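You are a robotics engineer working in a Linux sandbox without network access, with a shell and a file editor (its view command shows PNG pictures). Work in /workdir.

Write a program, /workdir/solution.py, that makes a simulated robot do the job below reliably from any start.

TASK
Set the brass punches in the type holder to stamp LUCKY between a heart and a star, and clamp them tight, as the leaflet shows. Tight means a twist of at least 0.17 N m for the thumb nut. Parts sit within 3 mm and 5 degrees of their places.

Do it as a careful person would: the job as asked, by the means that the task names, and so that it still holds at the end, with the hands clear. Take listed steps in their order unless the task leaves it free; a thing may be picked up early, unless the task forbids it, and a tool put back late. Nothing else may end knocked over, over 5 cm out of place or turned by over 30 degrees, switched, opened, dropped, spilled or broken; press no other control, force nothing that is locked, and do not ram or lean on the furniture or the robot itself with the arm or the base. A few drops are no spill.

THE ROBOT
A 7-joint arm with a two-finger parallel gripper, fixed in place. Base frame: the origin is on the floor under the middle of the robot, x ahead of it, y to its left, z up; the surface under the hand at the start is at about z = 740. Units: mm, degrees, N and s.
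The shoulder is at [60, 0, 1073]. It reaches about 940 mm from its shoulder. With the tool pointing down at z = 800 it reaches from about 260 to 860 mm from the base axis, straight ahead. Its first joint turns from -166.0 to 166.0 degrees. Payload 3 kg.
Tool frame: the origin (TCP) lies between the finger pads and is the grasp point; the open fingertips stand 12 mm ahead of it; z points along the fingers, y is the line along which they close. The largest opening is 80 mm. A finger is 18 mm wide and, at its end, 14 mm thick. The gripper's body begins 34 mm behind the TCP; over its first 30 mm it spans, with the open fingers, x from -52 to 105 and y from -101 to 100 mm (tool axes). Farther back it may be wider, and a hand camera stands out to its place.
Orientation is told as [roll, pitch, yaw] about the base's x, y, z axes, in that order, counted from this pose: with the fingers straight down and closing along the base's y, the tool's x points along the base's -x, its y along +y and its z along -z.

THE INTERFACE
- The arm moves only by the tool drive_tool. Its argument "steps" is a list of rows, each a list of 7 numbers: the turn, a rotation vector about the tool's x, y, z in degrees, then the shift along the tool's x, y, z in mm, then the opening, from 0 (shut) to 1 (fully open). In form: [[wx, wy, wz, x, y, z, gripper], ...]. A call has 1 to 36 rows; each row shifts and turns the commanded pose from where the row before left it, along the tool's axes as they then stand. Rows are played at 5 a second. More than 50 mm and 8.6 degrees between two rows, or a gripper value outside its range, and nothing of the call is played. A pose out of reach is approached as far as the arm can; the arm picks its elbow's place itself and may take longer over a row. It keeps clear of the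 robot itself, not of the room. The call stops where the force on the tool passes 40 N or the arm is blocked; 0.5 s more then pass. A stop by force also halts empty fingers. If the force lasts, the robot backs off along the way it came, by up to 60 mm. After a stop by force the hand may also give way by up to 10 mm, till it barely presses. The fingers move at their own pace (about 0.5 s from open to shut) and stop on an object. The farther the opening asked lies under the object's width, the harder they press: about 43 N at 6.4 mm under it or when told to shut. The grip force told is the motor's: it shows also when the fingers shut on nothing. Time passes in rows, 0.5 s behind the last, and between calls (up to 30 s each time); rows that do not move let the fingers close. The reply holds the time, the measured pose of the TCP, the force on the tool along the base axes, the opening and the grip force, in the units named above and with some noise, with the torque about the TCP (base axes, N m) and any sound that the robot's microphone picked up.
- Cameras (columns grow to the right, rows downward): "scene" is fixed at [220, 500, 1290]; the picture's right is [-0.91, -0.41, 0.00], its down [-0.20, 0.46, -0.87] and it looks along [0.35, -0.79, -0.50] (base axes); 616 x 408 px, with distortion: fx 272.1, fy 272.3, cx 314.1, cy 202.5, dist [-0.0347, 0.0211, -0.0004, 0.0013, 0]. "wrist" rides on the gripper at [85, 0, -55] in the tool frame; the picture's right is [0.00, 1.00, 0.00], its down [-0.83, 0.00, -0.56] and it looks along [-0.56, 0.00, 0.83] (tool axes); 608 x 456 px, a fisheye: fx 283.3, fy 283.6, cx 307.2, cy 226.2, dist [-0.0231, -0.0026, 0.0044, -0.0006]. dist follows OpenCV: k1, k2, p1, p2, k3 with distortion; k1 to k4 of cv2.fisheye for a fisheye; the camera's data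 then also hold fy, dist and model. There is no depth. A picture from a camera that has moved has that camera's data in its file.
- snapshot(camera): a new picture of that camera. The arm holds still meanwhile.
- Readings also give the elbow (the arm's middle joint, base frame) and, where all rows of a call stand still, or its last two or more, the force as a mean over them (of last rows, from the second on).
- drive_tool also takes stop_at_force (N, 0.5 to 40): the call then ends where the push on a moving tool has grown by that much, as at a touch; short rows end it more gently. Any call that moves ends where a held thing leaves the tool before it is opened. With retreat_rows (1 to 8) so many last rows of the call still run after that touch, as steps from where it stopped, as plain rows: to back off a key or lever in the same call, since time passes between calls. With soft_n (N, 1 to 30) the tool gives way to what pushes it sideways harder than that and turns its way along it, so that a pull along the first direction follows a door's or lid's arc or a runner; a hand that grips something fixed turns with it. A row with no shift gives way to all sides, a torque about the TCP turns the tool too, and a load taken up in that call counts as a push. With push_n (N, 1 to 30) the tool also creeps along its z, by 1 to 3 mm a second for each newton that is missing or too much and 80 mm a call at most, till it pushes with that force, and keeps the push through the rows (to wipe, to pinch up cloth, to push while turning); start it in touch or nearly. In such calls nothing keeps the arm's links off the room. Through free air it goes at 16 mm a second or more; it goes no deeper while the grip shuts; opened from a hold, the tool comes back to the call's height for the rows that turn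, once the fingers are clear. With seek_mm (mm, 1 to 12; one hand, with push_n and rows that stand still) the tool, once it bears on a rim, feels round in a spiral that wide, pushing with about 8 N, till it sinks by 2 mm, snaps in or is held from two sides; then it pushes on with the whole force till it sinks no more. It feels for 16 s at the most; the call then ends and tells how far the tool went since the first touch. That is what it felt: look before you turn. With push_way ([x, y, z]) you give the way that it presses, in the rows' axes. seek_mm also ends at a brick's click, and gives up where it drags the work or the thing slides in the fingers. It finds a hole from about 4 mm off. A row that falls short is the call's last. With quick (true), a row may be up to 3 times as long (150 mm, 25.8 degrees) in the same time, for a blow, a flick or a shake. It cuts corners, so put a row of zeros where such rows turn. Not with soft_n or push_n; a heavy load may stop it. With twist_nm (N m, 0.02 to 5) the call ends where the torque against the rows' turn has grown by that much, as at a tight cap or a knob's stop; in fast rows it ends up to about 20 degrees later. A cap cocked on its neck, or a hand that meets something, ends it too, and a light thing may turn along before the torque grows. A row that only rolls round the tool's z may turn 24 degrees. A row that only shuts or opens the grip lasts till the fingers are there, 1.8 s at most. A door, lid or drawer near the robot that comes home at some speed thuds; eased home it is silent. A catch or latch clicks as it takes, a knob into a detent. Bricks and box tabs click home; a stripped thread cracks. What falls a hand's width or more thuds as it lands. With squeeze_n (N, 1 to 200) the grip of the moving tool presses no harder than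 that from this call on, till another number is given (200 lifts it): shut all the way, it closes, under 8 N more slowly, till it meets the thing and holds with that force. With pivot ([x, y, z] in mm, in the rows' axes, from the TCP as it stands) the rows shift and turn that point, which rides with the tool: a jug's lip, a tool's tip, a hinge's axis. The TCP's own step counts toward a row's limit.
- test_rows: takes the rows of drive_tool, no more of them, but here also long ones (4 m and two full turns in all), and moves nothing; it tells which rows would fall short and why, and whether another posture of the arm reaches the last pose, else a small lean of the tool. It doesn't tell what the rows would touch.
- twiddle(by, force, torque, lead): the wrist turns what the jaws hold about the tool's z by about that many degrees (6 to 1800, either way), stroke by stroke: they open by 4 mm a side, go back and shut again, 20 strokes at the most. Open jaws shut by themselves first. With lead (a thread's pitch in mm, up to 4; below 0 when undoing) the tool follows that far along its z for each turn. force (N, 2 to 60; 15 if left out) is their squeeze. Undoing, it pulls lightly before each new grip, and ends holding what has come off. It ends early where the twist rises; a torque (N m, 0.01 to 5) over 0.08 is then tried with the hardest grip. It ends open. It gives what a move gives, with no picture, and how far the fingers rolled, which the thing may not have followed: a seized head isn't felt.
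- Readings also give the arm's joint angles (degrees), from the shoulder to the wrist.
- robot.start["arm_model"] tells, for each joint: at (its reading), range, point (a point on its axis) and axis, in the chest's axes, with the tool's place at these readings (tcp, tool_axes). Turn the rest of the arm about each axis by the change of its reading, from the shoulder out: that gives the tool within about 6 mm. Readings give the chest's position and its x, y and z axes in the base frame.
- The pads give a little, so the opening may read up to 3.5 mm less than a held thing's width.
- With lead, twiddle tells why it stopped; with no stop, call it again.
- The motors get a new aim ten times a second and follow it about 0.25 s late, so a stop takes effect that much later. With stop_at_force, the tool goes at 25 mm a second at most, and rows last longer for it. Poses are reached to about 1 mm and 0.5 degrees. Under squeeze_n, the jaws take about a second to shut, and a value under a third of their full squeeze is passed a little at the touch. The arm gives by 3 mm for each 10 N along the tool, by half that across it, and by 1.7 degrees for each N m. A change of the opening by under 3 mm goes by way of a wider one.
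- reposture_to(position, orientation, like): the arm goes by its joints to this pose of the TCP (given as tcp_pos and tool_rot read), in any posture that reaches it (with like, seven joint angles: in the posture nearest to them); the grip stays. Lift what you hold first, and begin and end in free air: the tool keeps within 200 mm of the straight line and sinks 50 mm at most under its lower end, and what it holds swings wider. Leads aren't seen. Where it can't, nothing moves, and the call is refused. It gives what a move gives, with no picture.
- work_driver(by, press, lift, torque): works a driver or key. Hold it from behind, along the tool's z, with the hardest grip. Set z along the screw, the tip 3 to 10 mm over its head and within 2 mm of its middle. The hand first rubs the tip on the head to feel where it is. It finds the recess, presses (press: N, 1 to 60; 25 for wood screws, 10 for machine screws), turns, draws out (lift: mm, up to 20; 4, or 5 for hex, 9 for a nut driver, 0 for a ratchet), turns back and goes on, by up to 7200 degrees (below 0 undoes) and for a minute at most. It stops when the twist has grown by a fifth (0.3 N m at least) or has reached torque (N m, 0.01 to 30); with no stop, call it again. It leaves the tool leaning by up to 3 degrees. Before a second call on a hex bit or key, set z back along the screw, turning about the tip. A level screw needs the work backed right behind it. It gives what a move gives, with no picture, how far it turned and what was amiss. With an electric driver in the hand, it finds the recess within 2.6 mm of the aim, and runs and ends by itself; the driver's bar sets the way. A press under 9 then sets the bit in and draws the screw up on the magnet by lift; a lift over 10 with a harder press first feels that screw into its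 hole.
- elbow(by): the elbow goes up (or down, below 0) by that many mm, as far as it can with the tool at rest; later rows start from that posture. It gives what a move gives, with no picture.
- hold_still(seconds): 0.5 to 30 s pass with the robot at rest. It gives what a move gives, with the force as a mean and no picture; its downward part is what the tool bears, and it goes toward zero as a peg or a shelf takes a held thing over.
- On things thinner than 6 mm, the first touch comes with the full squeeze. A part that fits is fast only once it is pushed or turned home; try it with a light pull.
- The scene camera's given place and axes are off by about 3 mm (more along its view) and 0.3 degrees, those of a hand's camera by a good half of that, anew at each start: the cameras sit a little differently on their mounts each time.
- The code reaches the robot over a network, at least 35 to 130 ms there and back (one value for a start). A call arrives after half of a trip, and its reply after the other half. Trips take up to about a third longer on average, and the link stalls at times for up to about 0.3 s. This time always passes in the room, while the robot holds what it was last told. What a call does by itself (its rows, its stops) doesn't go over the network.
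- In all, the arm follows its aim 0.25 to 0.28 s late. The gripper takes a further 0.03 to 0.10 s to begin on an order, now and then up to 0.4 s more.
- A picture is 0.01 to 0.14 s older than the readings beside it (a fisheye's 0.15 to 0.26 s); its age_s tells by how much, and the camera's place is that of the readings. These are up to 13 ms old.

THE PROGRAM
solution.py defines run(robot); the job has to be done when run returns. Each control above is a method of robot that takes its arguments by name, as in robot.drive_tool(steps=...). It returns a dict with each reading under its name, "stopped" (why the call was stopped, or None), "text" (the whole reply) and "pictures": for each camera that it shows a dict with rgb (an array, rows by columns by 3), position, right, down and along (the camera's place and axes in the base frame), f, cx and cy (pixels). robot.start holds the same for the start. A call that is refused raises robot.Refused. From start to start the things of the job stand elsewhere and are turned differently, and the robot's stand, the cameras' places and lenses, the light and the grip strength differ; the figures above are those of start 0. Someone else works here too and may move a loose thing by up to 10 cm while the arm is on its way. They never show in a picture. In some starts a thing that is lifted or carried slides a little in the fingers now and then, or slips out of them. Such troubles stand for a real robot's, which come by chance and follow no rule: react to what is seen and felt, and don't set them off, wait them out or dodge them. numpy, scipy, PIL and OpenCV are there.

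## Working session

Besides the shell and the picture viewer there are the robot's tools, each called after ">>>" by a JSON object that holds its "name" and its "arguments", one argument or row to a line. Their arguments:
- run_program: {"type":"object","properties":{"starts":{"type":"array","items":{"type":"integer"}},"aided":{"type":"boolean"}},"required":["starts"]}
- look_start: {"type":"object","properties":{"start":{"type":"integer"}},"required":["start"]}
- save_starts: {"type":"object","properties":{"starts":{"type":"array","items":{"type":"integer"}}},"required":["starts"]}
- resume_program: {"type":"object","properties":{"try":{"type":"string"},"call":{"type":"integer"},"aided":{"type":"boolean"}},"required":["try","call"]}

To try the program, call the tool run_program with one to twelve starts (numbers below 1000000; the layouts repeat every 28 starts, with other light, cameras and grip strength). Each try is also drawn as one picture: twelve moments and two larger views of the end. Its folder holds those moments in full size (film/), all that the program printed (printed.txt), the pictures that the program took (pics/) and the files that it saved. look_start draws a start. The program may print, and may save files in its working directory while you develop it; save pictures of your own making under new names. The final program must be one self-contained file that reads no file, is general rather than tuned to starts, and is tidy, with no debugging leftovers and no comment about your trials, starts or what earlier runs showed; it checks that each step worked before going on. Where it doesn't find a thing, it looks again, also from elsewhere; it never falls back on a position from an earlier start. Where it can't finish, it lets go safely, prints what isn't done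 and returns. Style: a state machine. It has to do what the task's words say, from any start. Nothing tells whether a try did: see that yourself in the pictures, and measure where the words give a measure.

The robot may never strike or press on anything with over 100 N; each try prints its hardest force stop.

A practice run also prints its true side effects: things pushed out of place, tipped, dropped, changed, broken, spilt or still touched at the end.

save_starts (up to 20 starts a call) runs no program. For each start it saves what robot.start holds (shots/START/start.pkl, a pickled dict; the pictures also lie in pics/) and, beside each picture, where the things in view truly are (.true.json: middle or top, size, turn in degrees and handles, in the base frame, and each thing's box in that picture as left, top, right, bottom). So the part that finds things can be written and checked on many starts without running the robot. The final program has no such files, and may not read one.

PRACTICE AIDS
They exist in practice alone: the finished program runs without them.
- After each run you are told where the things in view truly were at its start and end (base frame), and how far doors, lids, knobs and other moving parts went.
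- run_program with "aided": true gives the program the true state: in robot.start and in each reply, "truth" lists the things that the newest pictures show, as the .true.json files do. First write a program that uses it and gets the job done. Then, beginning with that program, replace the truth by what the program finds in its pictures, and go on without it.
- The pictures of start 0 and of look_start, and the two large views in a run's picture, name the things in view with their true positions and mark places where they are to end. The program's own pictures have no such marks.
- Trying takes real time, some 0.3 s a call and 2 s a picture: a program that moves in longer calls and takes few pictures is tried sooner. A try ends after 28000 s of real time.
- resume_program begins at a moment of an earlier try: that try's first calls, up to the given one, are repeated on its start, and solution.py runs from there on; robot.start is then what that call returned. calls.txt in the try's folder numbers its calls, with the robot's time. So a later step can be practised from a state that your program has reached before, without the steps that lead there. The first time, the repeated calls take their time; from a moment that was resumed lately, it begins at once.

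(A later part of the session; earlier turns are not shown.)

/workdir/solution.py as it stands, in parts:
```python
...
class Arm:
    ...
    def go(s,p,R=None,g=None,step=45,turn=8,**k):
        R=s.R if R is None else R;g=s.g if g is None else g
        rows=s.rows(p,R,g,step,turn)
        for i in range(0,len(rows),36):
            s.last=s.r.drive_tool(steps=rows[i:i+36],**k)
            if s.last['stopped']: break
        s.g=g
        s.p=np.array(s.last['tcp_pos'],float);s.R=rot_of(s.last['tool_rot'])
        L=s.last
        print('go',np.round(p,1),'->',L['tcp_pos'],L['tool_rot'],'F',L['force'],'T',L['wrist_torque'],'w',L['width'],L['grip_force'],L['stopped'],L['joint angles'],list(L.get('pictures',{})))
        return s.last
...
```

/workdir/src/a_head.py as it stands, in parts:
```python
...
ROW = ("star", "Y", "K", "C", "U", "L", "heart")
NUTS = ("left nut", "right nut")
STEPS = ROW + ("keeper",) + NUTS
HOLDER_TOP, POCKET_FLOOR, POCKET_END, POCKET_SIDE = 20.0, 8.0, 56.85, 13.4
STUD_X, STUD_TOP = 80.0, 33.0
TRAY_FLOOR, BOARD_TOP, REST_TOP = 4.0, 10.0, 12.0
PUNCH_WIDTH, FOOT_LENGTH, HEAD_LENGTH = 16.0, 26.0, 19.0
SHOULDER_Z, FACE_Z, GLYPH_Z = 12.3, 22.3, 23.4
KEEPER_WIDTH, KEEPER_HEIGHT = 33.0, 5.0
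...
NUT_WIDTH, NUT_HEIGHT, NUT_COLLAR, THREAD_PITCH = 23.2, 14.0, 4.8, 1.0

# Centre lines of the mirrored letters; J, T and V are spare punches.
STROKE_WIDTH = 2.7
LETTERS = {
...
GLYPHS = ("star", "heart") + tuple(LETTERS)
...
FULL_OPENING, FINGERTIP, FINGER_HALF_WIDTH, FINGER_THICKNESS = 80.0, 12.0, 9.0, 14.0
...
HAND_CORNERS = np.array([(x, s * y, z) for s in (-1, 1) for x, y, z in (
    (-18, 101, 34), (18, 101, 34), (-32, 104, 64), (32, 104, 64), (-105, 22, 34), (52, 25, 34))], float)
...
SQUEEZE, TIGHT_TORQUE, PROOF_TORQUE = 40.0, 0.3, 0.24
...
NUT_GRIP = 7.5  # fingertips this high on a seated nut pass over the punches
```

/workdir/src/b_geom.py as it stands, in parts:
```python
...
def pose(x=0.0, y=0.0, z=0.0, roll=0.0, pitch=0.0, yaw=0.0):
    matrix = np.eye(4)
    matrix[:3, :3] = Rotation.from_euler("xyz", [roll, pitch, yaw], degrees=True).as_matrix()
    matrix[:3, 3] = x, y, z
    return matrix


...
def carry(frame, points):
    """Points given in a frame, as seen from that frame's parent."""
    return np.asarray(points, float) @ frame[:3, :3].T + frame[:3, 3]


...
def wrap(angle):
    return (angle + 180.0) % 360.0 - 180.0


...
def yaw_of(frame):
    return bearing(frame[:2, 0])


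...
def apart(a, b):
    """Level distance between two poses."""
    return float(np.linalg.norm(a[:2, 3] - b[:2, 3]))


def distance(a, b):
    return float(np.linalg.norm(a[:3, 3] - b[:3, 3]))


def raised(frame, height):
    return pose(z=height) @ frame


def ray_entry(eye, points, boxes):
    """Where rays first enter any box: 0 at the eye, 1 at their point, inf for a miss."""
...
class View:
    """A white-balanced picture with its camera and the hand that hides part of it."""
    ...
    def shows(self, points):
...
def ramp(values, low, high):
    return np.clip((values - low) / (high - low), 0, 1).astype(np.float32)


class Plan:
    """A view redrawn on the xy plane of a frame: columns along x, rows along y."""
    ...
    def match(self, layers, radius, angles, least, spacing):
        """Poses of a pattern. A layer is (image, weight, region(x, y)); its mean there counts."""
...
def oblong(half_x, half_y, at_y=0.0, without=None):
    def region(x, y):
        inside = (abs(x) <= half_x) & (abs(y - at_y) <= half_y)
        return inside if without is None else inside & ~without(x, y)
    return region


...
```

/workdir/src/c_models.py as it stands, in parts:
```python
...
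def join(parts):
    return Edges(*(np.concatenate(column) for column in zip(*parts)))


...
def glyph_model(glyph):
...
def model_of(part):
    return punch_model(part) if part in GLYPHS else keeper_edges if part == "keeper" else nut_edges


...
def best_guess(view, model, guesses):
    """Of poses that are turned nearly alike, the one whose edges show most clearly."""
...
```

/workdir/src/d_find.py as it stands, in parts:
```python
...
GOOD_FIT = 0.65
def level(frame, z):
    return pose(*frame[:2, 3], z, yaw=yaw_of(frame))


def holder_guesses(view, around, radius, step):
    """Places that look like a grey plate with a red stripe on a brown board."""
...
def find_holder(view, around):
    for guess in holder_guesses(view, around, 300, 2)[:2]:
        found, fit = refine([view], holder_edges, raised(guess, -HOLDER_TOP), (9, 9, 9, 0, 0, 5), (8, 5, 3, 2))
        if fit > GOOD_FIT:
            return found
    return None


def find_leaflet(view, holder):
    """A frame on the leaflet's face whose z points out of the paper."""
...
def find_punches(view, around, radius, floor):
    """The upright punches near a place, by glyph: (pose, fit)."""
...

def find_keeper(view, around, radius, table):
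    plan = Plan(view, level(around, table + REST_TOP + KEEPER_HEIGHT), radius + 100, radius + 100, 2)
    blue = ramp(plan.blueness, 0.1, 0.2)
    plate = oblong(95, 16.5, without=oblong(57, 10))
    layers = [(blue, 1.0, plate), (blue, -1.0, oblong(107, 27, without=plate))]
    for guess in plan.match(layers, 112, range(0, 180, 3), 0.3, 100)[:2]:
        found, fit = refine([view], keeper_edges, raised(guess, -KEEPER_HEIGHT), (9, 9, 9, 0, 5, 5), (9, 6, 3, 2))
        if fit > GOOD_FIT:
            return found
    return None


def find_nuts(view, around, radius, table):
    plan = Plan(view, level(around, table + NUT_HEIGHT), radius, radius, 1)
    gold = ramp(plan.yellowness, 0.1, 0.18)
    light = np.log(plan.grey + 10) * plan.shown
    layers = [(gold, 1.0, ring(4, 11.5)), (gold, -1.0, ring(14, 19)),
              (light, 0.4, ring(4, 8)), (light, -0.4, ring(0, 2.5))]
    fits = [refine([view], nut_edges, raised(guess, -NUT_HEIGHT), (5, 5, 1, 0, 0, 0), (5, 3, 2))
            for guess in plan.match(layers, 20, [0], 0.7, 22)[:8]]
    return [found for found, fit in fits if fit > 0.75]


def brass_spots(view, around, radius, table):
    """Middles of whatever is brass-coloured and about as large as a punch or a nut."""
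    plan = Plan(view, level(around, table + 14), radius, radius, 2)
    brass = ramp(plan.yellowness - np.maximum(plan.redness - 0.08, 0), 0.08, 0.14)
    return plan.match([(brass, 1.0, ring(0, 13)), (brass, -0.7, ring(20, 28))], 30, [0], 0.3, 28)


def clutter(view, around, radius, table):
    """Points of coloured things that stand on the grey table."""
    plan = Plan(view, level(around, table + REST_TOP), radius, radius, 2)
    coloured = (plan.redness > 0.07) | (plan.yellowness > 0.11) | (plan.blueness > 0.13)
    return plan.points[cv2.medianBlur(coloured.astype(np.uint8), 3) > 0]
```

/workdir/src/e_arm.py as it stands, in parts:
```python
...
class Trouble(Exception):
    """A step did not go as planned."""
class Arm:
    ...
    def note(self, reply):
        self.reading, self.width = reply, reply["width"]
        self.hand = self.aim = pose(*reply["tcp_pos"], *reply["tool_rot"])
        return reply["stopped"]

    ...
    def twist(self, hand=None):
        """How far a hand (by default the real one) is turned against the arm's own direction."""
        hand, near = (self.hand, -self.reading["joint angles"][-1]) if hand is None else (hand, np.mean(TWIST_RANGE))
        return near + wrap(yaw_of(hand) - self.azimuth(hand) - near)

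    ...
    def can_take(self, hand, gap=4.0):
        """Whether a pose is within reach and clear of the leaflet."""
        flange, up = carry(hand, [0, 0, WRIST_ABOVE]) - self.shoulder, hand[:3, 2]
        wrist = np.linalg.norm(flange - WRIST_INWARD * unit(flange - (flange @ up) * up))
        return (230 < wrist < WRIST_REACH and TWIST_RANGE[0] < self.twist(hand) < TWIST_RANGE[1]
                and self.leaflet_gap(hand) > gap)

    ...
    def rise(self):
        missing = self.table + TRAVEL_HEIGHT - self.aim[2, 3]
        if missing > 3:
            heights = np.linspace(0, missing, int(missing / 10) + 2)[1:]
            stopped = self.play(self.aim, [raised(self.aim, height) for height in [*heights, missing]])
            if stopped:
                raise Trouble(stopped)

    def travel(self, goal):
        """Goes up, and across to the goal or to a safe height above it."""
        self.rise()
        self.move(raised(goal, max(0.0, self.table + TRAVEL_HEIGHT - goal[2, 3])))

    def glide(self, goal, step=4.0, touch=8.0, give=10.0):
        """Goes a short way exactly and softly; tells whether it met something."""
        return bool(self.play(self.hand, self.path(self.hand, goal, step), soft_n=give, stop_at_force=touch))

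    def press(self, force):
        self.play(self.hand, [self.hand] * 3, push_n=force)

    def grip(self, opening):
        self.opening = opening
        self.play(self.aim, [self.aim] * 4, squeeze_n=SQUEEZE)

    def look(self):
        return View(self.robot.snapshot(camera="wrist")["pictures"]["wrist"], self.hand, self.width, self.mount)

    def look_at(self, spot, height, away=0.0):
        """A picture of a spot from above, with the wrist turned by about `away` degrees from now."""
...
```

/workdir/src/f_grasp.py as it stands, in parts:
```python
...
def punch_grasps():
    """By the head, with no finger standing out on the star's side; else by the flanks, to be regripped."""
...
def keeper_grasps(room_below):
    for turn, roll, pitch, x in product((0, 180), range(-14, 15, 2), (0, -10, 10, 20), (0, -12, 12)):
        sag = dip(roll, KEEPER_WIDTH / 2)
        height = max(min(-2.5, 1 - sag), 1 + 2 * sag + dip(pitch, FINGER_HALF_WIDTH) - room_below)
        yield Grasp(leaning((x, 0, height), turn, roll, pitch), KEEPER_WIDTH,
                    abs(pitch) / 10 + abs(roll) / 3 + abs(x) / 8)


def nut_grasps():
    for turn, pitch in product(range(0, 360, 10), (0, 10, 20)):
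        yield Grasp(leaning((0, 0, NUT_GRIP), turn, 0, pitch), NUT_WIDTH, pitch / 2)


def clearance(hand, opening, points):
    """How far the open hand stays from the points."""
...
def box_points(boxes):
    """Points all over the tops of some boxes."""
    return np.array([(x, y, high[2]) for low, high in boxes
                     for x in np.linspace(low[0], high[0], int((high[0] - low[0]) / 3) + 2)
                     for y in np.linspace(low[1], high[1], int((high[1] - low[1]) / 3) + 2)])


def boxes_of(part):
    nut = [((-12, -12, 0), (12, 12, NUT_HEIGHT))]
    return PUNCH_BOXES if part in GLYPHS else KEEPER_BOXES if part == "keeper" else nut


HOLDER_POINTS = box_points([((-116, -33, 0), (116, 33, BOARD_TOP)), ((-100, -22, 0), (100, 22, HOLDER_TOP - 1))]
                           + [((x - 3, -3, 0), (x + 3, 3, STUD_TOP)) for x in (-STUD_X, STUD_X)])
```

```bash
cd /workdir && cat > src/g_job.py <<'EOF'

# ---------------------------------------------------------------- the job

# Poses of the hand, in the holder's frame.
CALIBRATION_POSES = (pose(47, 0, 74), pose(-42, 0, 74), pose(0, 40, 107, pitch=25, yaw=90),
                     pose(40, 0, 74, yaw=180), pose(-50, 0, 74, yaw=180))
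OVERVIEW_POSES = (pose(30, -20, 250, pitch=10, yaw=90), pose(-190, 0, 220, pitch=10, yaw=90),
                  pose(250, 0, 220, pitch=10, yaw=90), pose(0, -130, 220, yaw=90), pose(0, 90, 200, yaw=0))
NUDGES = ((0, 0), (0, 0.7), (0, -0.7), (-0.8, 0), (0.8, 0), (-0.8, 1.2), (-0.8, -1.2), (-1.8, 0), (1.8, 0))
MOST_TRIES = 8


class Job:
    """The state machine. Each state is a method that returns the next state, or None at the end."""

    def __init__(self, robot):
        self.robot, self.arm = robot, Arm(robot)
        self.holder = None
        self.done = set()        # steps that were checked after they were made
        self.seen = {}           # where each loose part was seen last
        self.tries = Counter()
        self.part = "holder"     # what is being worked on
        self.around = None       # points of whatever stands around it
        self.grasp = None        # how it is to be gripped
        self.held = None         # its pose in the hand

    def run(self):
        state = self.survey
        while state:
            try:
                state = state()
            except (Trouble, self.robot.Refused) as trouble:
                print(f"{self.part}, {state.__name__}: {trouble}")
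                self.tries[self.part] += 1
                if state == self.finish:
                    break
                state = self.recover if self.tries[self.part] < MOST_TRIES else self.finish
        missing = [step for step in STEPS if step not in self.done]
        print("Not done: " + ", ".join(missing) if missing else "The row is set and both nuts are tight.")

    # ------------------------------------------------------------ states: getting to know the bench

    def survey(self):
        arm = self.arm
        for spot in self.holder_leads():
            self.holder = find_holder(arm.look_at(spot, 300), spot)
            if self.holder is not None:
                return self.calibrate
        raise Trouble("not found")

    def calibrate(self):
        arm, rough, self.holder = self.arm, self.holder, None
        views = []
        for station in OVERVIEW_POSES[:1] + CALIBRATION_POSES:
            arm.travel(rough @ station)
            views.append(arm.look())
            if len(views) < 3:
                rough = refine(views, holder_edges, rough, (9, 9, 9, 0, 0, 5), (9, 6, 3, 2))[0]
        holder, mount, fit = calibrate(views, rough)
        leaflet = find_leaflet(views[0], holder)
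        if fit < GOOD_FIT or leaflet is None:
            raise Trouble("the pictures of the holder and the leaflet don't agree")
        self.holder, arm.mount, arm.table, arm.leaflet = holder, mount, holder[2, 3], leaflet
        return self.choose

    def choose(self):
        for self.part in STEPS:
            if self.part not in self.done:
                return self.locate
        return self.finish

    # ------------------------------------------------------------ states: fetching a part

    def locate(self):
        arm, visited = self.arm, []
        for spot in self.leads():
            if all(apart(spot, other) > 70 for other in visited):
                visited.append(spot)
                self.study(arm.look_at(spot, 100), spot)
                if self.part in self.seen:
                    return self.approach
        raise Trouble("not found")

    def approach(self):
        """Comes down on the part in two stages, measuring it anew at each."""
        arm, at = self.arm, self.seen[self.part]
        self.grasp, arm.opening = self.plan_grasp(at)
        arm.travel(at @ self.grasp.hand @ pose(z=45))
        views = [arm.look()]
        at = self.seen[self.part] = self.measure(views, at, 6)
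        self.glide_freely(at @ self.grasp.hand @ pose(z=14))
        views.append(arm.look())
        self.seen[self.part] = self.measure(views, at, 0)
        return self.pick

    def pick(self):
        arm, at = self.arm, self.seen[self.part]
        self.glide_freely(at @ self.grasp.hand)
        arm.grip(0)
        if not -3.5 < arm.width - self.grasp.width < 1.5:
            raise Trouble(f"the fingers hold {arm.width} mm")
        self.held = inverse(arm.hand) @ at
        self.held[1, 3] = inverse(self.grasp.hand)[1, 3]
        arm.corners = np.vstack([HAND_CORNERS, carry(self.held, box_points(boxes_of(self.part)))])
        arm.rise()
        self.inspect()
        return self.set_punch if self.part in ROW else self.set_nut if self.part in NUTS else self.set_keeper

    def park(self):
        """Stands the held part on a free piece of the table, to grip it afresh."""
        arm = self.arm
        spot = self.free_spot()
        arm.travel(raised(spot, 20) @ inverse(self.held))
        arm.glide(raised(spot, -3) @ inverse(self.held), step=3, touch=4)
        self.seen[self.part] = spot
        self.let_go()
        self.tries[self.part] += 0.5
        return self.locate if self.tries[self.part] < MOST_TRIES else self.finish

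    # ------------------------------------------------------------ states: putting it in place

    def set_punch(self):
        """Lowers a punch into the pocket beside its place and slides it up to its neighbour."""
        arm, seat, last = self.arm, self.seat(self.part), self.part == ROW[-1]
        if not self.bring_over(seat @ pose(x=3), 42):
            return self.park
        self.glide_freely(seat @ pose(3, 0, 16) @ inverse(self.held))
        self.lower_into(seat @ pose(x=0.7 if last else 3), 16, 4)
        if not last:
            slide = self.holder[:3, :3] @ [-8, 0, 0]
            arm.glide(raised(arm.hand, 1), step=1, give=2)
            if not arm.glide(pose(*slide) @ arm.hand, step=1, touch=4):
                raise Trouble("met no neighbour")
        arm.press(5)
        self.let_go()
        return self.verify

    def set_keeper(self):
        """Lays the keeper over the studs and presses it home with the fingertips."""
        arm, seat = self.arm, self.seat(self.part)
        if abs(wrap(yaw_of(arm.hand @ self.held) - yaw_of(seat))) > 90:
            self.held = self.held @ pose(yaw=180)
        if not self.bring_over(seat, 30):
            return self.park
        self.lower_into(seat, 17, 7.5)
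        self.let_go()
        return self.verify

    def set_nut(self):
        """Starts the nut on its stud with a long turn and tries the thread with a light pull."""
        arm = self.arm
        start = self.seat(self.part) @ pose(z=STUD_TOP - 2 - SEATED_NUT)
        self.held = self.held @ pose(yaw=-yaw_of(self.held))
        start = start @ pose(yaw=arm.azimuth(start) + 170 - yaw_of(start))
        if not self.bring_over(start, 20):
            return self.park
        self.lower_into(start, 6, 1.2)
        arm.press(5)
        self.seen[self.part] = start
        self.held, arm.corners = None, HAND_CORNERS
        return self.tighten

    def tighten(self):
        arm = self.arm
        over = self.seat(self.part) @ pose(z=NUT_GRIP + FINGERTIP + 1.5)
        for _ in range(9):
            stopped = arm.note(self.robot.twiddle(by=600, force=20, torque=TIGHT_TORQUE, lead=THREAD_PITCH))
            arm.opening = NUT_WIDTH + 13
            self.glide_freely(pose(*over[:3, 3], yaw=arm.azimuth(over) + 120))
            if stopped:
                arm.rise()
                return self.verify
        raise Trouble("it doesn't get tight")

    def verify(self):
        seat = self.seen[self.part] = self.seat(self.part)
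        if not self.sits(self.part, [self.arm.look()]):
            raise Trouble("it doesn't sit in its place")
        del self.seen[self.part]
        self.done.add(self.part)
        return self.choose

    # ------------------------------------------------------------ states: mishaps and the end

    def recover(self):
        arm = self.arm
        if self.holder is None:
            return self.survey
        if self.held is not None and arm.width > 4:
            return self.park
        if self.held is not None:
            self.seen[self.part] = arm.hand @ self.held
        self.let_go()
        return self.choose

    def finish(self):
        arm = self.arm
        if self.held is not None and arm.width > 4:
            arm.glide(raised(arm.hand, arm.table - arm.hand[2, 3]), step=3, touch=4)
        self.let_go()
        if self.holder is not None:
            arm.travel(self.holder @ OVERVIEW_POSES[0])
        return None

    # ------------------------------------------------------------ looking

    def holder_leads(self):
        """Where the holder may be: by the first pictures, then all round the robot."""
        arm, pictures = self.arm, self.robot.start["pictures"]
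        yield from holder_guesses(arm.look(), np.eye(4), 900, 4)[:2]
        yield from holder_guesses(View(pictures["scene"]), np.eye(4), 900, 4)[:2]
        for azimuth in (0, -40, 40):
            yield pose(*arm.shoulder, yaw=azimuth) @ pose(x=480)

    def leads(self):
        """Where the part may be: where it was, then wherever a view from high up shows its like."""
        arm = self.arm
        last = self.seen.pop(self.part, None)
        if last is not None:
            yield last
        for station in OVERVIEW_POSES:
            arm.opening = FULL_OPENING
            arm.travel(self.holder @ station)
            view = arm.look()
            if self.part == "keeper":
                spots = find_keepers(view, arm.hand, 350, arm.table)
            else:
                spots = brass_spots(view, arm.hand, 400, arm.table)
            if last is not None:
                spots.sort(key=lambda spot: apart(spot, last))
            nuts = [] if self.part == "keeper" else find_nuts(view, arm.hand, 400, arm.table)
            spots.sort(key=lambda spot: any(apart(spot, nut) < 15 for nut in nuts) != (self.part in NUTS))
            yield from filter(self.is_loose, spots)

    def is_loose(self, spot):
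        """Whether a spot lies on this job's part of the bench, and not on what is already set."""
        x, y = (inverse(self.holder) @ spot)[:2, 3]
        return (abs(x - 40) < 450 and y > -260 and (inverse(self.arm.leaflet) @ spot)[2, 3] > 0
                and all(apart(spot, self.seat(step)) > 8 for step in self.done))

    def study(self, view, spot):
        """Notes the parts and the clutter that a close view shows."""
        table = self.arm.table
        if self.part in ROW:
            found = {glyph: at for glyph, (at, _) in find_punches(view, spot, 110, table + TRAY_FLOOR).items()}
        else:
            finder = find_keepers if self.part == "keeper" else find_nuts
            loose = sorted(filter(self.is_loose, finder(view, spot, 110, table)), key=lambda at: apart(at, spot))
            found = dict(zip([self.part], loose))
        self.seen.update({part: at for part, at in found.items() if part not in self.done})
        self.view = view

    def measure(self, views, guess, search):
        """The pose of the part at rest, near a guess."""
        model = model_of(self.part)
        ticks = range(-search, search + 1)
        guess = best_guess(views[-1], model, [pose(x, y) @ guess for x in ticks for y in ticks])
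        turn = 0 if self.part in NUTS else 5
        at, fit = refine(views, model, guess, (4, 4, 4, 0, 0, turn), (5, 3, 2))
        height = at[2, 3] - self.arm.table
        floor = min(floors_of(self.part), key=lambda z: abs(z - height))
        if abs(floor - height) < 3:
            sight = at[:3, 3] - views[-1].eye
            at, fit = refine(views, model, pose(*sight / sight[2] * (floor - height)) @ at, (3, 3, 0.1, 0, 0, turn))
        if fit < GOOD_FIT:
            raise Trouble("it is no longer where it was")
        return at

    def inspect(self):
        """Measures how the part lies in the fingers."""
        arm, model = self.arm, model_of(self.part)
        view = arm.look()
        turn = 0 if self.part in NUTS else 1
        at, fit = refine([view], model, arm.hand @ self.held, (0.3, 0.5, 0.3, 1, 1, turn))
        self.held = inverse(arm.hand) @ at

    def sits(self, part, views):
        seat = self.seat(part)
        model = glyph_model(part) if part in ROW else model_of(part)
        at, fit = refine(views, model, seat, (2, 2, 0.2, 0, 0, 0 if part in NUTS else 3), (6, 4, 2))
        return fit > GOOD_FIT and distance(at, seat) < 2 and abs(wrap(yaw_of(at) - yaw_of(seat))) < 4

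    # ------------------------------------------------------------ planning

    def seat(self, part):
        if part in ROW:
            return self.holder @ pose((ROW.index(part) + 0.5) * PUNCH_WIDTH - POCKET_END, 0, POCKET_FLOOR)
        if part in NUTS:
            return self.holder @ pose(STUD_X * (2 * NUTS.index(part) - 1), 0, SEATED_NUT)
        return self.holder @ pose(z=POCKET_FLOOR + SHOULDER_Z)

    def obstacles(self, at):
        """Points of all that stands around the part."""
        view, to_part = self.view, inverse(at)
        points = clutter(view, at, 60, self.arm.table)
        boxes = np.array(boxes_of(self.part), float)
        outline = [(boxes[:, 0].min(0) - 3, boxes[:, 1].max(0) + 3)]
        points = points[np.isinf(ray_entry(carry(to_part, view.eye), carry(to_part, points), outline))]
        others = {**self.seen, **{step: self.seat(step) for step in self.done}}
        points = np.vstack([points, carry(self.holder, HOLDER_POINTS)] + [
            carry(frame, box_points(boxes_of(part))) for part, frame in others.items() if part != self.part])
        return points[np.linalg.norm(points - at[:3, 3], axis=1) < 125]

    def plan_grasp(self, at):
        """The best grasp that the arm can take, and how wide to open for it."""
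        arm, points = self.arm, self.obstacles(at)
        grasps = (punch_grasps() if self.part in ROW else nut_grasps() if self.part in NUTS
                  else keeper_grasps(at[2, 3] - arm.table))
        best = np.inf, None, None
        for grasp in sorted(grasps, key=lambda grasp: grasp.cost):
            hand = at @ grasp.hand
            if grasp.cost < best[0] and arm.can_take(hand):
                for margin in (6, 4, 2.5):
                    opening = grasp.width + 2 * margin
                    room = min(clearance(hand, opening, points), margin - 0.5, 5.5)
                    cost = grasp.cost + (5.5 - room) ** 2 / 4 + abs(arm.twist(hand) - arm.twist()) / 400
                    if cost < best[0]:
                        best = cost, grasp, opening
        if best[1] is None:
            raise Trouble("it is out of reach")
        return best[1:]

    def free_spot(self):
        """A place on the table in front of the holder where a picture shows nothing."""
        arm = self.arm
        middle = self.holder @ pose(y=-100)
        arm.travel(middle @ pose(0, 70, 130, yaw=90))
        points = np.vstack([clutter(arm.look(), middle, 220, arm.table), carry(self.holder, HOLDER_POINTS)])
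        boxes = np.array(boxes_of(self.part), float)

        def room(spot):
            beyond = abs(carry(inverse(spot), points)[:, :2]) - boxes[:, 1, :2].max(0)
            return min(np.linalg.norm(np.maximum(beyond, 0), axis=1).min(), 45) - apart(spot, middle) / 100

        spot = max((middle @ pose(x, y) for x in range(-120, 121, 20) for y in (-30, 0, 15)), key=room)
        turned = [spot @ pose(yaw=turn) for turn in (0, 180)]
        return min(turned, key=lambda spot: abs(arm.twist(spot @ inverse(self.held)) - 45))

    # ------------------------------------------------------------ handling

    def glide_freely(self, goal):
        if self.arm.glide(goal) and distance(self.arm.hand, goal) > 2:
            raise Trouble("the hand met something")

    def bring_over(self, place, height):
        """Carries the part over its place; tells whether it can be set as it lies in the fingers."""
        arm = self.arm
        if not self.is_well_held():
            return False
        arm.travel(raised(place, height) @ inverse(self.held))
        self.inspect()
        return self.is_well_held()

    def is_well_held(self):
        return abs(self.held[1, 1]) > 0.9

    def lower_into(self, place, height, tolerance):
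        """Lowers the part until it is felt to go in, trying a little aside where it stands on a rim."""
        arm = self.arm
        for nudge in NUDGES:
            goal = place @ pose(*nudge) @ inverse(self.held)
            self.glide_freely(raised(goal, height))
            arm.glide(raised(goal, -4), step=2, touch=5, give=2)
            if arm.hand[2, 3] - goal[2, 3] < tolerance:
                return
        raise Trouble("it doesn't go in")

    def let_go(self):
        arm = self.arm
        arm.aim = arm.hand
        arm.grip(min(arm.width + 12, FULL_OPENING))
        self.held, arm.corners = None, HAND_CORNERS
        arm.rise()


def run(robot):
    Job(robot).run()
EOF
python - <<'EOF'
s=open('/workdir/src/d_find.py').read()
a=s.index('def find_keeper');b=s.index('def find_nuts')
s=s[:a]+'''def find_keepers(view, around, radius, table):
    plan = Plan(view, level(around, table + REST_TOP + KEEPER_HEIGHT), radius + 100, radius + 100, 2)
    blue = ramp(plan.blueness, 0.1, 0.2)
    plate = oblong(95, 16.5, without=oblong(57, 10))
    layers = [(blue, 1.0, plate), (blue, -1.0, oblong(107, 27, without=plate))]
    fits = [refine([view], keeper_edges, raised(guess, -KEEPER_HEIGHT), (9, 9, 9, 0, 0, 5), (9, 6, 3, 2))
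            for guess in plan.match(layers, 112, range(0, 180, 3), 0.3, 100)[:2]]
    return [found for found, fit in fits if fit > GOOD_FIT]


'''+s[b:]
open('/workdir/src/d_find.py','w').write(s)
s=open('/workdir/src/f_grasp.py').read()
s=s.replace('''HOLDER_POINTS =''','''def floors_of(part):
    """The heights at which a part is likely to stand."""
    return (0.0, TRAY_FLOOR, POCKET_FLOOR) if part in GLYPHS else (0.0, REST_TOP) if part == "keeper" else (0.0,)


HOLDER_POINTS =''')
open('/workdir/src/f_grasp.py','w').write(s)
s=open('/workdir/src/a_head.py').read()
s=s.replace('''
# Centre lines''','''SEATED_NUT = POCKET_FLOOR + SHOULDER_Z + KEEPER_HEIGHT

# Centre lines''',1)
open('/workdir/src/a_head.py','w').write(s)
EOF
cat > devwrap.py <<'EOF'


# ======== development recorder
import pickle, time, traceback
np.set_printoptions(precision=1, suppress=True, linewidth=200)
_LOG = []
_N = [0, 0]
def six(T): return np.r_[T[:3, 3], Rotation.from_matrix(T[:3, :3]).as_euler('xyz', degrees=True)]
def f6(T): return '[' + ' '.join(f'{x:.1f}' for x in six(T)) + ']'
def log(*a): _LOG.append(' '.join(str(x) for x in a))
_print = print
def print(*a): log('!!', *a); _print(f'[call {_N[0]} pic {_N[1]}]', *a)
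class _Rec:
    def __init__(s, r): s.r, s.start, s.Refused, s.last = r, r.start, r.Refused, r.start
    def __getattr__(s, name):
        def call(**k):
            out = getattr(s.r, name)(**k); _N[0] += 1
            J = _J[0]; iH = inverse(J.holder) if J.holder is not None else np.eye(4)
            if name == 'snapshot':
                _N[1] += 1
                pickle.dump({'pictures': out['pictures'], 'last': {a: b for a, b in s.last.items() if a != 'pictures'}, 'mount': J.arm.mount, 'holder': J.holder, 'held': J.held, 'part': J.part, 'seen': dict(J.seen), 'done': set(J.done), 'leaflet': J.arm.leaflet, 'truth': out.get('truth')}, open(f'p{_N[1]}.pkl', 'wb'))
                key = {'keeper': 'keeper plate', 'star': 'star punch', 'heart': 'heart punch'}.get(J.part, 'thumb nut' if 'nut' in J.part else f'letter {J.part.lower()} punch')
                log(f'  #{_N[0]} pic p{_N[1]}', *[f"true {f6(iH @ pose(*t['centre'], yaw=t['yaw']))} tilt {t['tilt']}" for t in out.get('truth') or [] if t['name'] == key])
            else:
                s.last = out
                log(f'  #{_N[0]}', out['clock'], name[:5], len(k.get('steps', [])), ' '.join(f'{a[:5]}={b}' for a, b in k.items() if a != 'steps'), '->', f6(iH @ pose(*out['tcp_pos'], *out['tool_rot'])),
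                    'F', iH[:3, :3] @ out.get('mean force', out['force']), 'T', out['wrist_torque'], 'w', out['width'], out['grip_force'], (out['stopped'] or '')[:90],
                    *[(a, b) for a, b in out.items() if a not in _KNOWN and not a.startswith('stopped in')])
            return out
        return call
_KNOWN = {'stopped', 'text', 'clock', 'tcp_pos', 'tool_rot', 'force', 'mean force', 'wrist_torque', 'width', 'grip_force', 'joint angles', 'elbow', 'chest position', 'chest axes', 'truth', 'pictures', "joints allow a turn about the tool's z of"}
_J = [None]
def _wrap(name):
    f = getattr(Job, name)
    def g(self, *a, **k):
        t = time.process_time()
        if name not in _AFTER: log(f'== {name} {self.part}')
        out = f(self, *a, **k)
        if name in _AFTER: log(f'   {name} ({time.process_time() - t:.1f}s):', _AFTER[name](self, out))
        if name == 'calibrate': log('   holder', f6(self.holder), 'mount', six(self.arm.mount).round(2).tolist(), 'leaflet', f6(inverse(self.holder) @ self.arm.leaflet))
        return out
    g.__name__ = name
    setattr(Job, name, g)
_AFTER = {'measure': lambda s, o: f6(inverse(s.holder) @ o) + f' fit {_FIT[-1][1]:.2f} free {f6(inverse(s.holder) @ _FIT[-2][0])}', 'inspect': lambda s, o: 'hand in part ' + f6(inverse(s.held)) + f' fit {_FIT[-1][1]:.2f} {o}',
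          'plan_grasp': lambda s, o: f'{f6(o[0].hand)} cost {o[0].cost:.1f} open {o[1]}', 'study': lambda s, o: ' '.join(s.seen) + ' | ' + (f6(inverse(s.holder) @ s.seen[s.part]) if s.part in s.seen else '-'),
          'sits': lambda s, o: f'{o} {f6(inverse(s.holder) @ _FIT[-1][0])} fit {_FIT[-1][1]:.2f}'}
for _n in 'survey calibrate locate approach pick park set_punch set_keeper set_nut tighten prove verify check_row review recover finish measure inspect plan_grasp study sits'.split():
    if hasattr(Job, _n): _wrap(_n)
_FIT = []
_refine = refine
def refine(*a, **k):
    out = _refine(*a, **k); _FIT.append(out); return out
def run(robot):
    _J[0] = Job(_Rec(robot))
    try:
        HOOK(_J[0])
        _J[0].run()
    except Exception:
        print(traceback.format_exc())
    finally:
        _print('clock', _J[0].arm.reading['clock'])
        open('log.txt', 'w').write('\n'.join(_LOG) + '\n')
def HOOK(job): pass
EOF
cat > build.sh <<'EOF'
#!/bin/bash
cd /workdir
if [ "$1" = final ]; then cat src/*.py > solution.py; else cat src/*.py devwrap.py $1 > solution.py; fi
python -c "import solution" && wc -l solution.py
EOF
chmod +x build.sh; ./build.sh
```

```text
1254 solution.py
```

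>>> {"name": "run_program", "arguments": {
  "starts": [0],
  "aided": true
}}

```text
start 0: the program ran to its end; ended at 702 s after 249 calls; force stops 0; side effects: none; picture: runs/010_start0/film.png
truly, at the start (base frame, mm): star punch middle [751.0, 158.0, 756.0], turned -75.0 degrees; letter y punch middle [760.0, 66.0, 756.0], turned 92.0 degrees; letter k punch middle [707.0, 220.0, 756.0], turned -91.0 degrees; letter c punch middle [759.0, 15.0, 756.0], turned 179.0 degrees; letter u punch middle [704.0, 67.0, 756.0], turned -1.0 degrees; letter l punch middle [763.0, 219.0, 756.0], turned 89.0 degrees; heart punch middle [705.0, 118.0, 756.0], turned -87.0 degrees; keeper plate middle [726.0, -162.0, 754.0], turned -84.0 degrees; thumb nut middle [514.0, 222.0, 747.0], turned -24.0 degrees; thumb nut middle [525.0, -220.0, 747.0], turned 124.0 degrees; type holder middle [570.0, 40.0, 756.0], turned -90.0 degrees; keeper rest middle [726.0, -162.0, 746.0], turned -84.0 degrees
truly, at the end (base frame, mm): star punch middle [570.0, 88.0, 760.0], turned -90.0 degrees; letter y punch middle [570.0, 72.0, 760.0], turned -90.0 degrees; letter k punch middle [570.0, 56.0, 760.0], turned -90.0 degrees; letter c punch middle [570.0, 40.0, 760.0], turned -90.0 degrees; letter u punch middle [570.0, 24.0, 760.0], turned -90.0 degrees; letter l punch middle [570.0, 8.0, 760.0], turned -90.0 degrees; heart punch middle [570.0, -9.0, 760.0], turned -90.0 degrees; keeper plate middle [570.0, 40.0, 762.0], turned -90.0 degrees; thumb nut middle [570.0, -40.0, 772.0], turned 60.0 degrees; thumb nut middle [570.0, 120.0, 772.0], turned -53.0 degrees; type holder middle [570.0, 40.0, 756.0], turned -90.0 degrees; letter j punch middle [703.0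, 16.0, 756.0], turned -96.0 degrees; letter v punch middle [706.0, 169.0, 756.0], turned 89.0 degrees; type tray middle [733.0, 118.0, 745.0], turned -91.0 degrees; letter t punch middle [761.0, 117.0, 756.0], turned -1.0 degrees; keeper rest middle [726.0, -162.0, 746.0], turned -84.0 degrees
[call 249 pic 78] The row is set and both nuts are tight.
clock 702.2
```

```bash
cd /workdir && cut -c1-230 runs/010_start0/log.txt | sed -e 's/stopped in row/SIR/; s/the force on the tool changed by as much.*//' | awk 'NR<100' 
```

```text
== survey holder
  #1 pic p1
  #2 5.6 drive 11  -> [580.7 49.9 1036.2 0.0 0.0 40.0] F [-0.2 -0.5 -0.4] T [0.01, 0.0, 0.02] w 79.9 0.0 
  #3 pic p2
== calibrate holder
  #4 10.2 drive 8  -> [549.4 8.9 987.0 0.0 10.2 0.3] F [-0.9  0.7  0.5] T [-0.03, -0.03, -0.01] w 79.9 0.1 
  #5 pic p3
  #6 14.0 drive 15  -> [566.4 -7.1 811.4 -0.1 0.0 -89.6] F [-0.4 -0.4  1.1] T [0.01, 0.01, -0.02] w 79.9 0.2 
  #7 pic p4
  #8 15.6 drive 4  -> [567.1 80.4 811.6 -0.1 -0.1 -89.6] F [-0.2 -0.5 -0.1] T [-0.02, -0.03, -0.01] w 79.9 0.1 
  #9 pic p5
  #10 19.7 drive 17  -> [609.0 39.7 844.1 0.3 25.0 0.2] F [-0.7 -0.3  0.4] T [0.0, 0.02, 0.02] w 79.9 0.0 
  #11 pic p6
  #12 23.9 drive 17  -> [569.2 0.8 811.2 -0.1 0.1 90.1] F [ 0.4  0.6 -0.4] T [0.02, 0.03, 0.01] w 79.9 0.0 
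  #13 pic p7
  #14 25.6 drive 5  -> [567.2 88.0 810.8 -0.1 0.1 90.0] F [ 0.4 -0.4 -1.3] T [0.03, 0.0, 0.02] w 79.9 0.0 
  #15 pic p8
   holder [569.6 40.3 740.5 0.0 0.0 -90.0] mount [0.78, 0.42, -2.04, -0.28, -0.05, 0.16] leaflet [-4.5 261.5 2.0 60.0 0.0 -1.0]
== locate star
  #16 30.3 drive 15  -> [31.3 -21.0 251.0 0.2 10.2 90.0] F [-0.8 -0.1  0.2] T [0.01, 0.02, -0.02] w 79.9 0.0 
  #17 pic p9 true [-117.6 181.5 15.5 0.0 0.0 15.0] tilt 0
  #18 34.4 drive 11  -> [-79.5 210.1 97.0 -0.1 0.4 90.2] F [-1.   1.1  0.1] T [-0.02, -0.01, -0.01] w 79.9 0.0 
  #19 pic p10 true [-117.6 181.5 15.5 0.0 0.0 15.0] tilt 0
   study (3.9s): heart J T V L U Y K C | -
  #20 40.2 drive 5  -> [22.6 208.3 98.0 0.0 0.3 90.2] F [ 0.1 -0.5  0.6] T [-0.01, 0.0, 0.01] w 79.9 0.0 
  #21 pic p11 true [-117.6 181.5 15.5 0.0 0.0 15.0] tilt 0
   study (2.8s): heart J T V L U Y K C | -
  #22 46.3 drive 13  -> [263.0 -27.0 100.3 0.0 0.0 70.2] F [-0.2 -0.5 -0.3] T [0.02, 0.0, -0.02] w 79.9 0.0 
  #23 pic p12 true [-117.6 181.5 15.5 0.0 0.0 15.0] tilt 0
   study (2.9s): heart J T V L U Y K C | -
  #24 53.5 drive 17  -> [-195.1 -42.9 97.7 0.1 0.2 130.0] F [-0.  -1.1  1.1] T [0.01, -0.01, 0.02] w 79.9 0.1 
  #25 pic p13 true [-117.6 181.5 15.5 0.0 0.0 15.0] tilt 0
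   study (2.9s): heart J T V L U Y K C | -
  #26 59.2 drive 10  -> [-33.1 152.0 96.3 -0.1 0.0 109.9] F [ 0.5 -0.9  0.3] T [-0.01, 0.01, 0.0] w 79.9 0.0 
  #27 pic p14 true [-117.6 181.5 15.5 0.0 0.0 15.0] tilt 0
   study (2.8s): heart J T V L U Y K C | -
  #28 64.1 drive 7  -> [-192.0 149.4 100.7 -0.1 0.2 130.0] F [ 0.6  1.  -0.5] T [0.01, 0.0, 0.0] w 79.9 0.1 
  #29 pic p15 true [-117.6 181.5 15.5 0.0 0.0 15.0] tilt 0
   study (2.8s): heart J T V L U Y K C star | [-117.3 180.6 4.1 0.0 0.0 14.9]
== approach star
   plan_grasp (0.0s): [2.0 0.0 25.0 0.0 0.0 180.0] cost 0.0 open 31.0
  #30 69.7 drive 10  -> [-114.7 181.0 72.9 0.1 0.2 -165.3] F [ 0.3 -0.4 -0.4] T [-0.02, 0.01, -0.04] w 31.4 0.0 
  #31 pic p16 true [-117.6 181.5 15.5 0.0 0.0 15.0] tilt 0
   measure (0.0s): [-117.9 180.6 4.0 0.0 0.0 14.9] fit 0.94 free [-117.5 180.7 4.5 0.0 0.0 14.9]
  #32 72.1 drive 8 soft_=10.0 stop_=8.0 -> [-116.7 181.6 43.8 0.1 0.2 -164.9] F [ 0.1 -0.6  1.1] T [0.04, 0.0, -0.02] w 31.4 0.0 
  #33 pic p17 true [-117.6 181.5 15.5 0.0 0.0 15.0] tilt 0
   measure (0.1s): [-117.7 180.7 4.3 0.0 0.0 15.1] fit 0.89 free [-117.6 180.7 4.4 0.0 0.0 15.1]
== pick star
  #34 73.7 drive 4 soft_=10.0 stop_=8.0 -> [-115.3 181.2 29.0 -0.2 -0.4 -164.9] F [ 1.4  0.5 -0.5] T [0.01, 0.02, 0.01] w 31.4 0.1 
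  #35 75.3 drive 4 squee=40.0 -> [-115.5 181.1 29.1 -0.2 -0.4 -164.9] F [ 0.2 -0.3  0.1] T [-0.01, -0.02, -0.03] w 18.3 43.1 
  #36 77.2 drive 6  -> [-116.0 181.2 72.8 -0.2 -0.4 -164.9] F [-0.1  0.  -0.9] T [0.01, 0.01, -0.02] w 18.3 43.1 
  #37 pic p18 true [-117.6 180.5 58.5 0.0 0.0 15.0] tilt 0
   inspect (0.1s): hand in part [1.6 0.2 24.8 -0.2 -0.5 179.9] fit 0.71 None
== set_punch star
  #38 79.5 drive 8  -> [-45.1 -0.1 73.8 -0.3 -0.4 -179.9] F [-0.2  0.2 -0.7] T [0.01, 0.02, -0.01] w 18.3 43.0 
  #39 pic p19 true [-46.7 0.4 59.5 0.0 0.0 -0.0] tilt 0
   inspect (0.1s): hand in part [4.4 0.2 25.5 -0.4 -6.2 179.9] fit 0.77 None
  #40 81.7 drive 7 soft_=10.0 stop_=8.0 -> [-41.9 0.6 50.1 -0.1 -6.2 179.7] F [ 0.   0.6 -0.7] T [-0.03, -0.01, 0.0] w 18.3 43.0 
  #41 82.5 drive 1 soft_=10.0 stop_=8.0 -> [-41.4 -0.6 48.6 -0.6 -6.4 179.7] F [ 0.1  0.7 -0.6] T [0.04, 0.0, 0.0] w 18.3 42.7 
  #42 85.1 drive 10 soft_=2 stop_=5 -> [-41.4 0.6 33.7 -0.7 -5.9 -179.7] F [-0.9 -0.7  1.1] T [0.01, 0.0, 0.0] w 18.3 43.0 SIR 10: 
  #43 86.1 drive 2 soft_=2 stop_=8.0 -> [-41.2 0.8 34.4 -0.7 -5.9 -179.7] F [ 0.8  0.2 -0.1] T [0.01, 0.02, 0.01] w 18.3 43.3 
  #44 88.0 drive 9 soft_=10.0 stop_=4 -> [-44.8 1.1 34.8 -0.7 -5.9 -179.7] F [ 0.4  0.2 -0.6] T [-0.02, 0.02, 0.01] w 18.3 43.3 SIR 7: 
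  #45 89.2 drive 3 push_=5 -> [-44.6 0.9 33.6 -0.6 -5.9 -179.7] F [ 0.3 -1.1  3.5] T [-0.04, 0.1, 0.02] w 18.3 43.4 
  #46 91.2 drive 4 squee=40.0 -> [-44.6 0.8 33.7 -0.7 -5.9 -179.7] F [-0.  -0.   0.2] T [-0.01, 0.04, 0.03] w 30.3 0.2 
  #47 92.9 drive 5  -> [-44.7 -1.4 69.2 -0.7 -5.9 -179.7] F [ 0.6 -0.   0.1] T [-0.01, -0.02, 0.0] w 30.3 0.1 
== verify star
  #48 pic p20 true [-48.7 1.4 19.5 0.0 0.0 -0.0] tilt 0
   sits (0.0s): True [-50.2 0.6 8.0 0.0 0.0 0.1] fit 0.92
== locate Y
  #49 95.2 drive 8  -> [-46.7 192.0 99.1 -0.2 0.1 -179.7] F [ 0.4  0.2 -0.1] T [0.03, 0.02, 0.03] w 30.3 0.1 
  #50 pic p21 true [-25.6 190.4 15.5 0.0 0.0 -178.0] tilt 0
   study (3.0s): heart J T V L U K C Y | [-26.6 190.0 4.5 0.0 0.0 -177.7]
== approach Y
   plan_grasp (0.0s): [2.0 0.0 25.0 0.0 0.0 0.0] cost 0.0 open 31.0
  #51 99.5 drive 3  -> [-28.7 190.4 73.8 -0.3 0.1 -177.9] F [ 0.4 -0.3 -1.1] T [0.03, 0.01, -0.01] w 30.3 0.1 
  #52 pic p22 true [-25.6 190.4 15.5 0.0 0.0 -178.0] tilt 0
   measure (0.0s): [-26.9 189.9 4.0 0.0 0.0 -177.7] fit 0.90 free [-26.7 189.9 4.4 0.0 0.0 -177.6]
  #53 101.9 drive 8 soft_=10.0 stop_=8.0 -> [-28.9 189.9 43.3 0.1 0.0 -177.6] F [-0.3 -0.4  0.2] T [-0.03, 0.01, 0.03] w 30.3 0.1 
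  #54 pic p23 true [-25.6 190.4 15.5 0.0 0.0 -178.0] tilt 0
   measure (0.1s): [-26.9 190.1 4.0 0.0 0.0 -177.7] fit 0.76 free [-27.2 190.1 3.6 0.0 0.0 -177.9]
== pick Y
  #55 103.5 drive 4 soft_=10.0 stop_=8.0 -> [-28.9 189.7 29.2 0.1 0.0 -177.6] F [-1.   0.7 -0.1] T [0.01, 0.0, -0.02] w 30.3 0.1 
  #56 105.5 drive 4 squee=40.0 -> [-29.0 189.7 29.3 0.1 0.0 -177.6] F [ 0.1 -0.   0. ] T [0.05, 0.01, 0.01] w 18.2 43.0 
  #57 107.4 drive 6  -> [-28.7 189.0 71.9 0.1 0.0 -177.6] F [ 0.1 -0.1 -0.7] T [0.02, 0.01, 0.01] w 18.2 42.7 
  #58 pic p24 true [-25.6 189.4 57.5 0.0 0.0 -177.0] tilt 0
   inspect (0.0s): hand in part [3.6 -0.7 24.7 0.2 1.5 -0.1] fit 0.72 None
== set_punch Y
  #59 113.3 drive 26  -> [-27.3 -1.1 75.7 0.3 1.6 0.1] F [ 0.9 -0.  -0.8] T [-0.02, -0.02, -0.01] w 18.2 43.2 
  #60 pic p25 true [-30.7 -0.6 61.5 0.0 0.0 1.0] tilt 2
   inspect (0.0s): hand in part [4.5 0.3 24.3 0.5 1.6 -0.1] fit 0.84 None
  #61 115.5 drive 7 soft_=10.0 stop_=8.0 -> [-25.5 0.5 48.1 0.3 1.6 -0.3] F [ 1.2 -0.2 -1.2] T [0.05, -0.03, 0.01] w 18.2 42.9 
  #62 116.3 drive 1 soft_=10.0 stop_=8.0 -> [-25.6 0.3 48.1 0.2 1.6 -0.3] F [ 0.   0.4 -1.1] T [-0.02, 0.0, -0.02] w 18.2 43.5 
  #63 118.7 drive 10 soft_=2 stop_=5 -> [-25.1 0.4 33.7 0.7 1.8 0.1] F [-0.9 -0.1  0.4] T [0.01, 0.0, 0.0] w 18.2 43.3 SIR 9: 
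  #64 119.7 drive 2 soft_=2 stop_=8.0 -> [-25.4 0.5 34.4 0.7 1.8 0.2] F [ 0.1 -0.5 -1. ] T [0.01, 0.0, 0.01] w 18.2 43.0 
  #65 121.9 drive 9 soft_=10.0 stop_=4 -> [-29.2 0.5 34.7 0.7 1.7 0.1] F [ 0.9 -0.  -1. ] T [-0.02, 0.0, -0.02] w 18.2 42.6 SIR 8: 
  #66 123.1 drive 3 push_=5 -> [-28.8 1.0 33.6 0.6 1.7 0.2] F [ 0.8 -1.   3.6] T [-0.05, 0.12, -0.03] w 18.2 42.6 
  #67 125.2 drive 4 squee=40.0 -> [-28.8 0.9 33.8 0.7 1.8 0.1] F [ 0.  -0.2  0.1] T [-0.02, 0.05, 0.0] w 30.3 0.1 
  #68 126.8 drive 5  -> [-29.2 -0.4 69.5 0.7 1.8 0.2] F [-0.8 -0.3  0. ] T [0.01, -0.01, -0.03] w 30.3 0.0 
== verify Y
```

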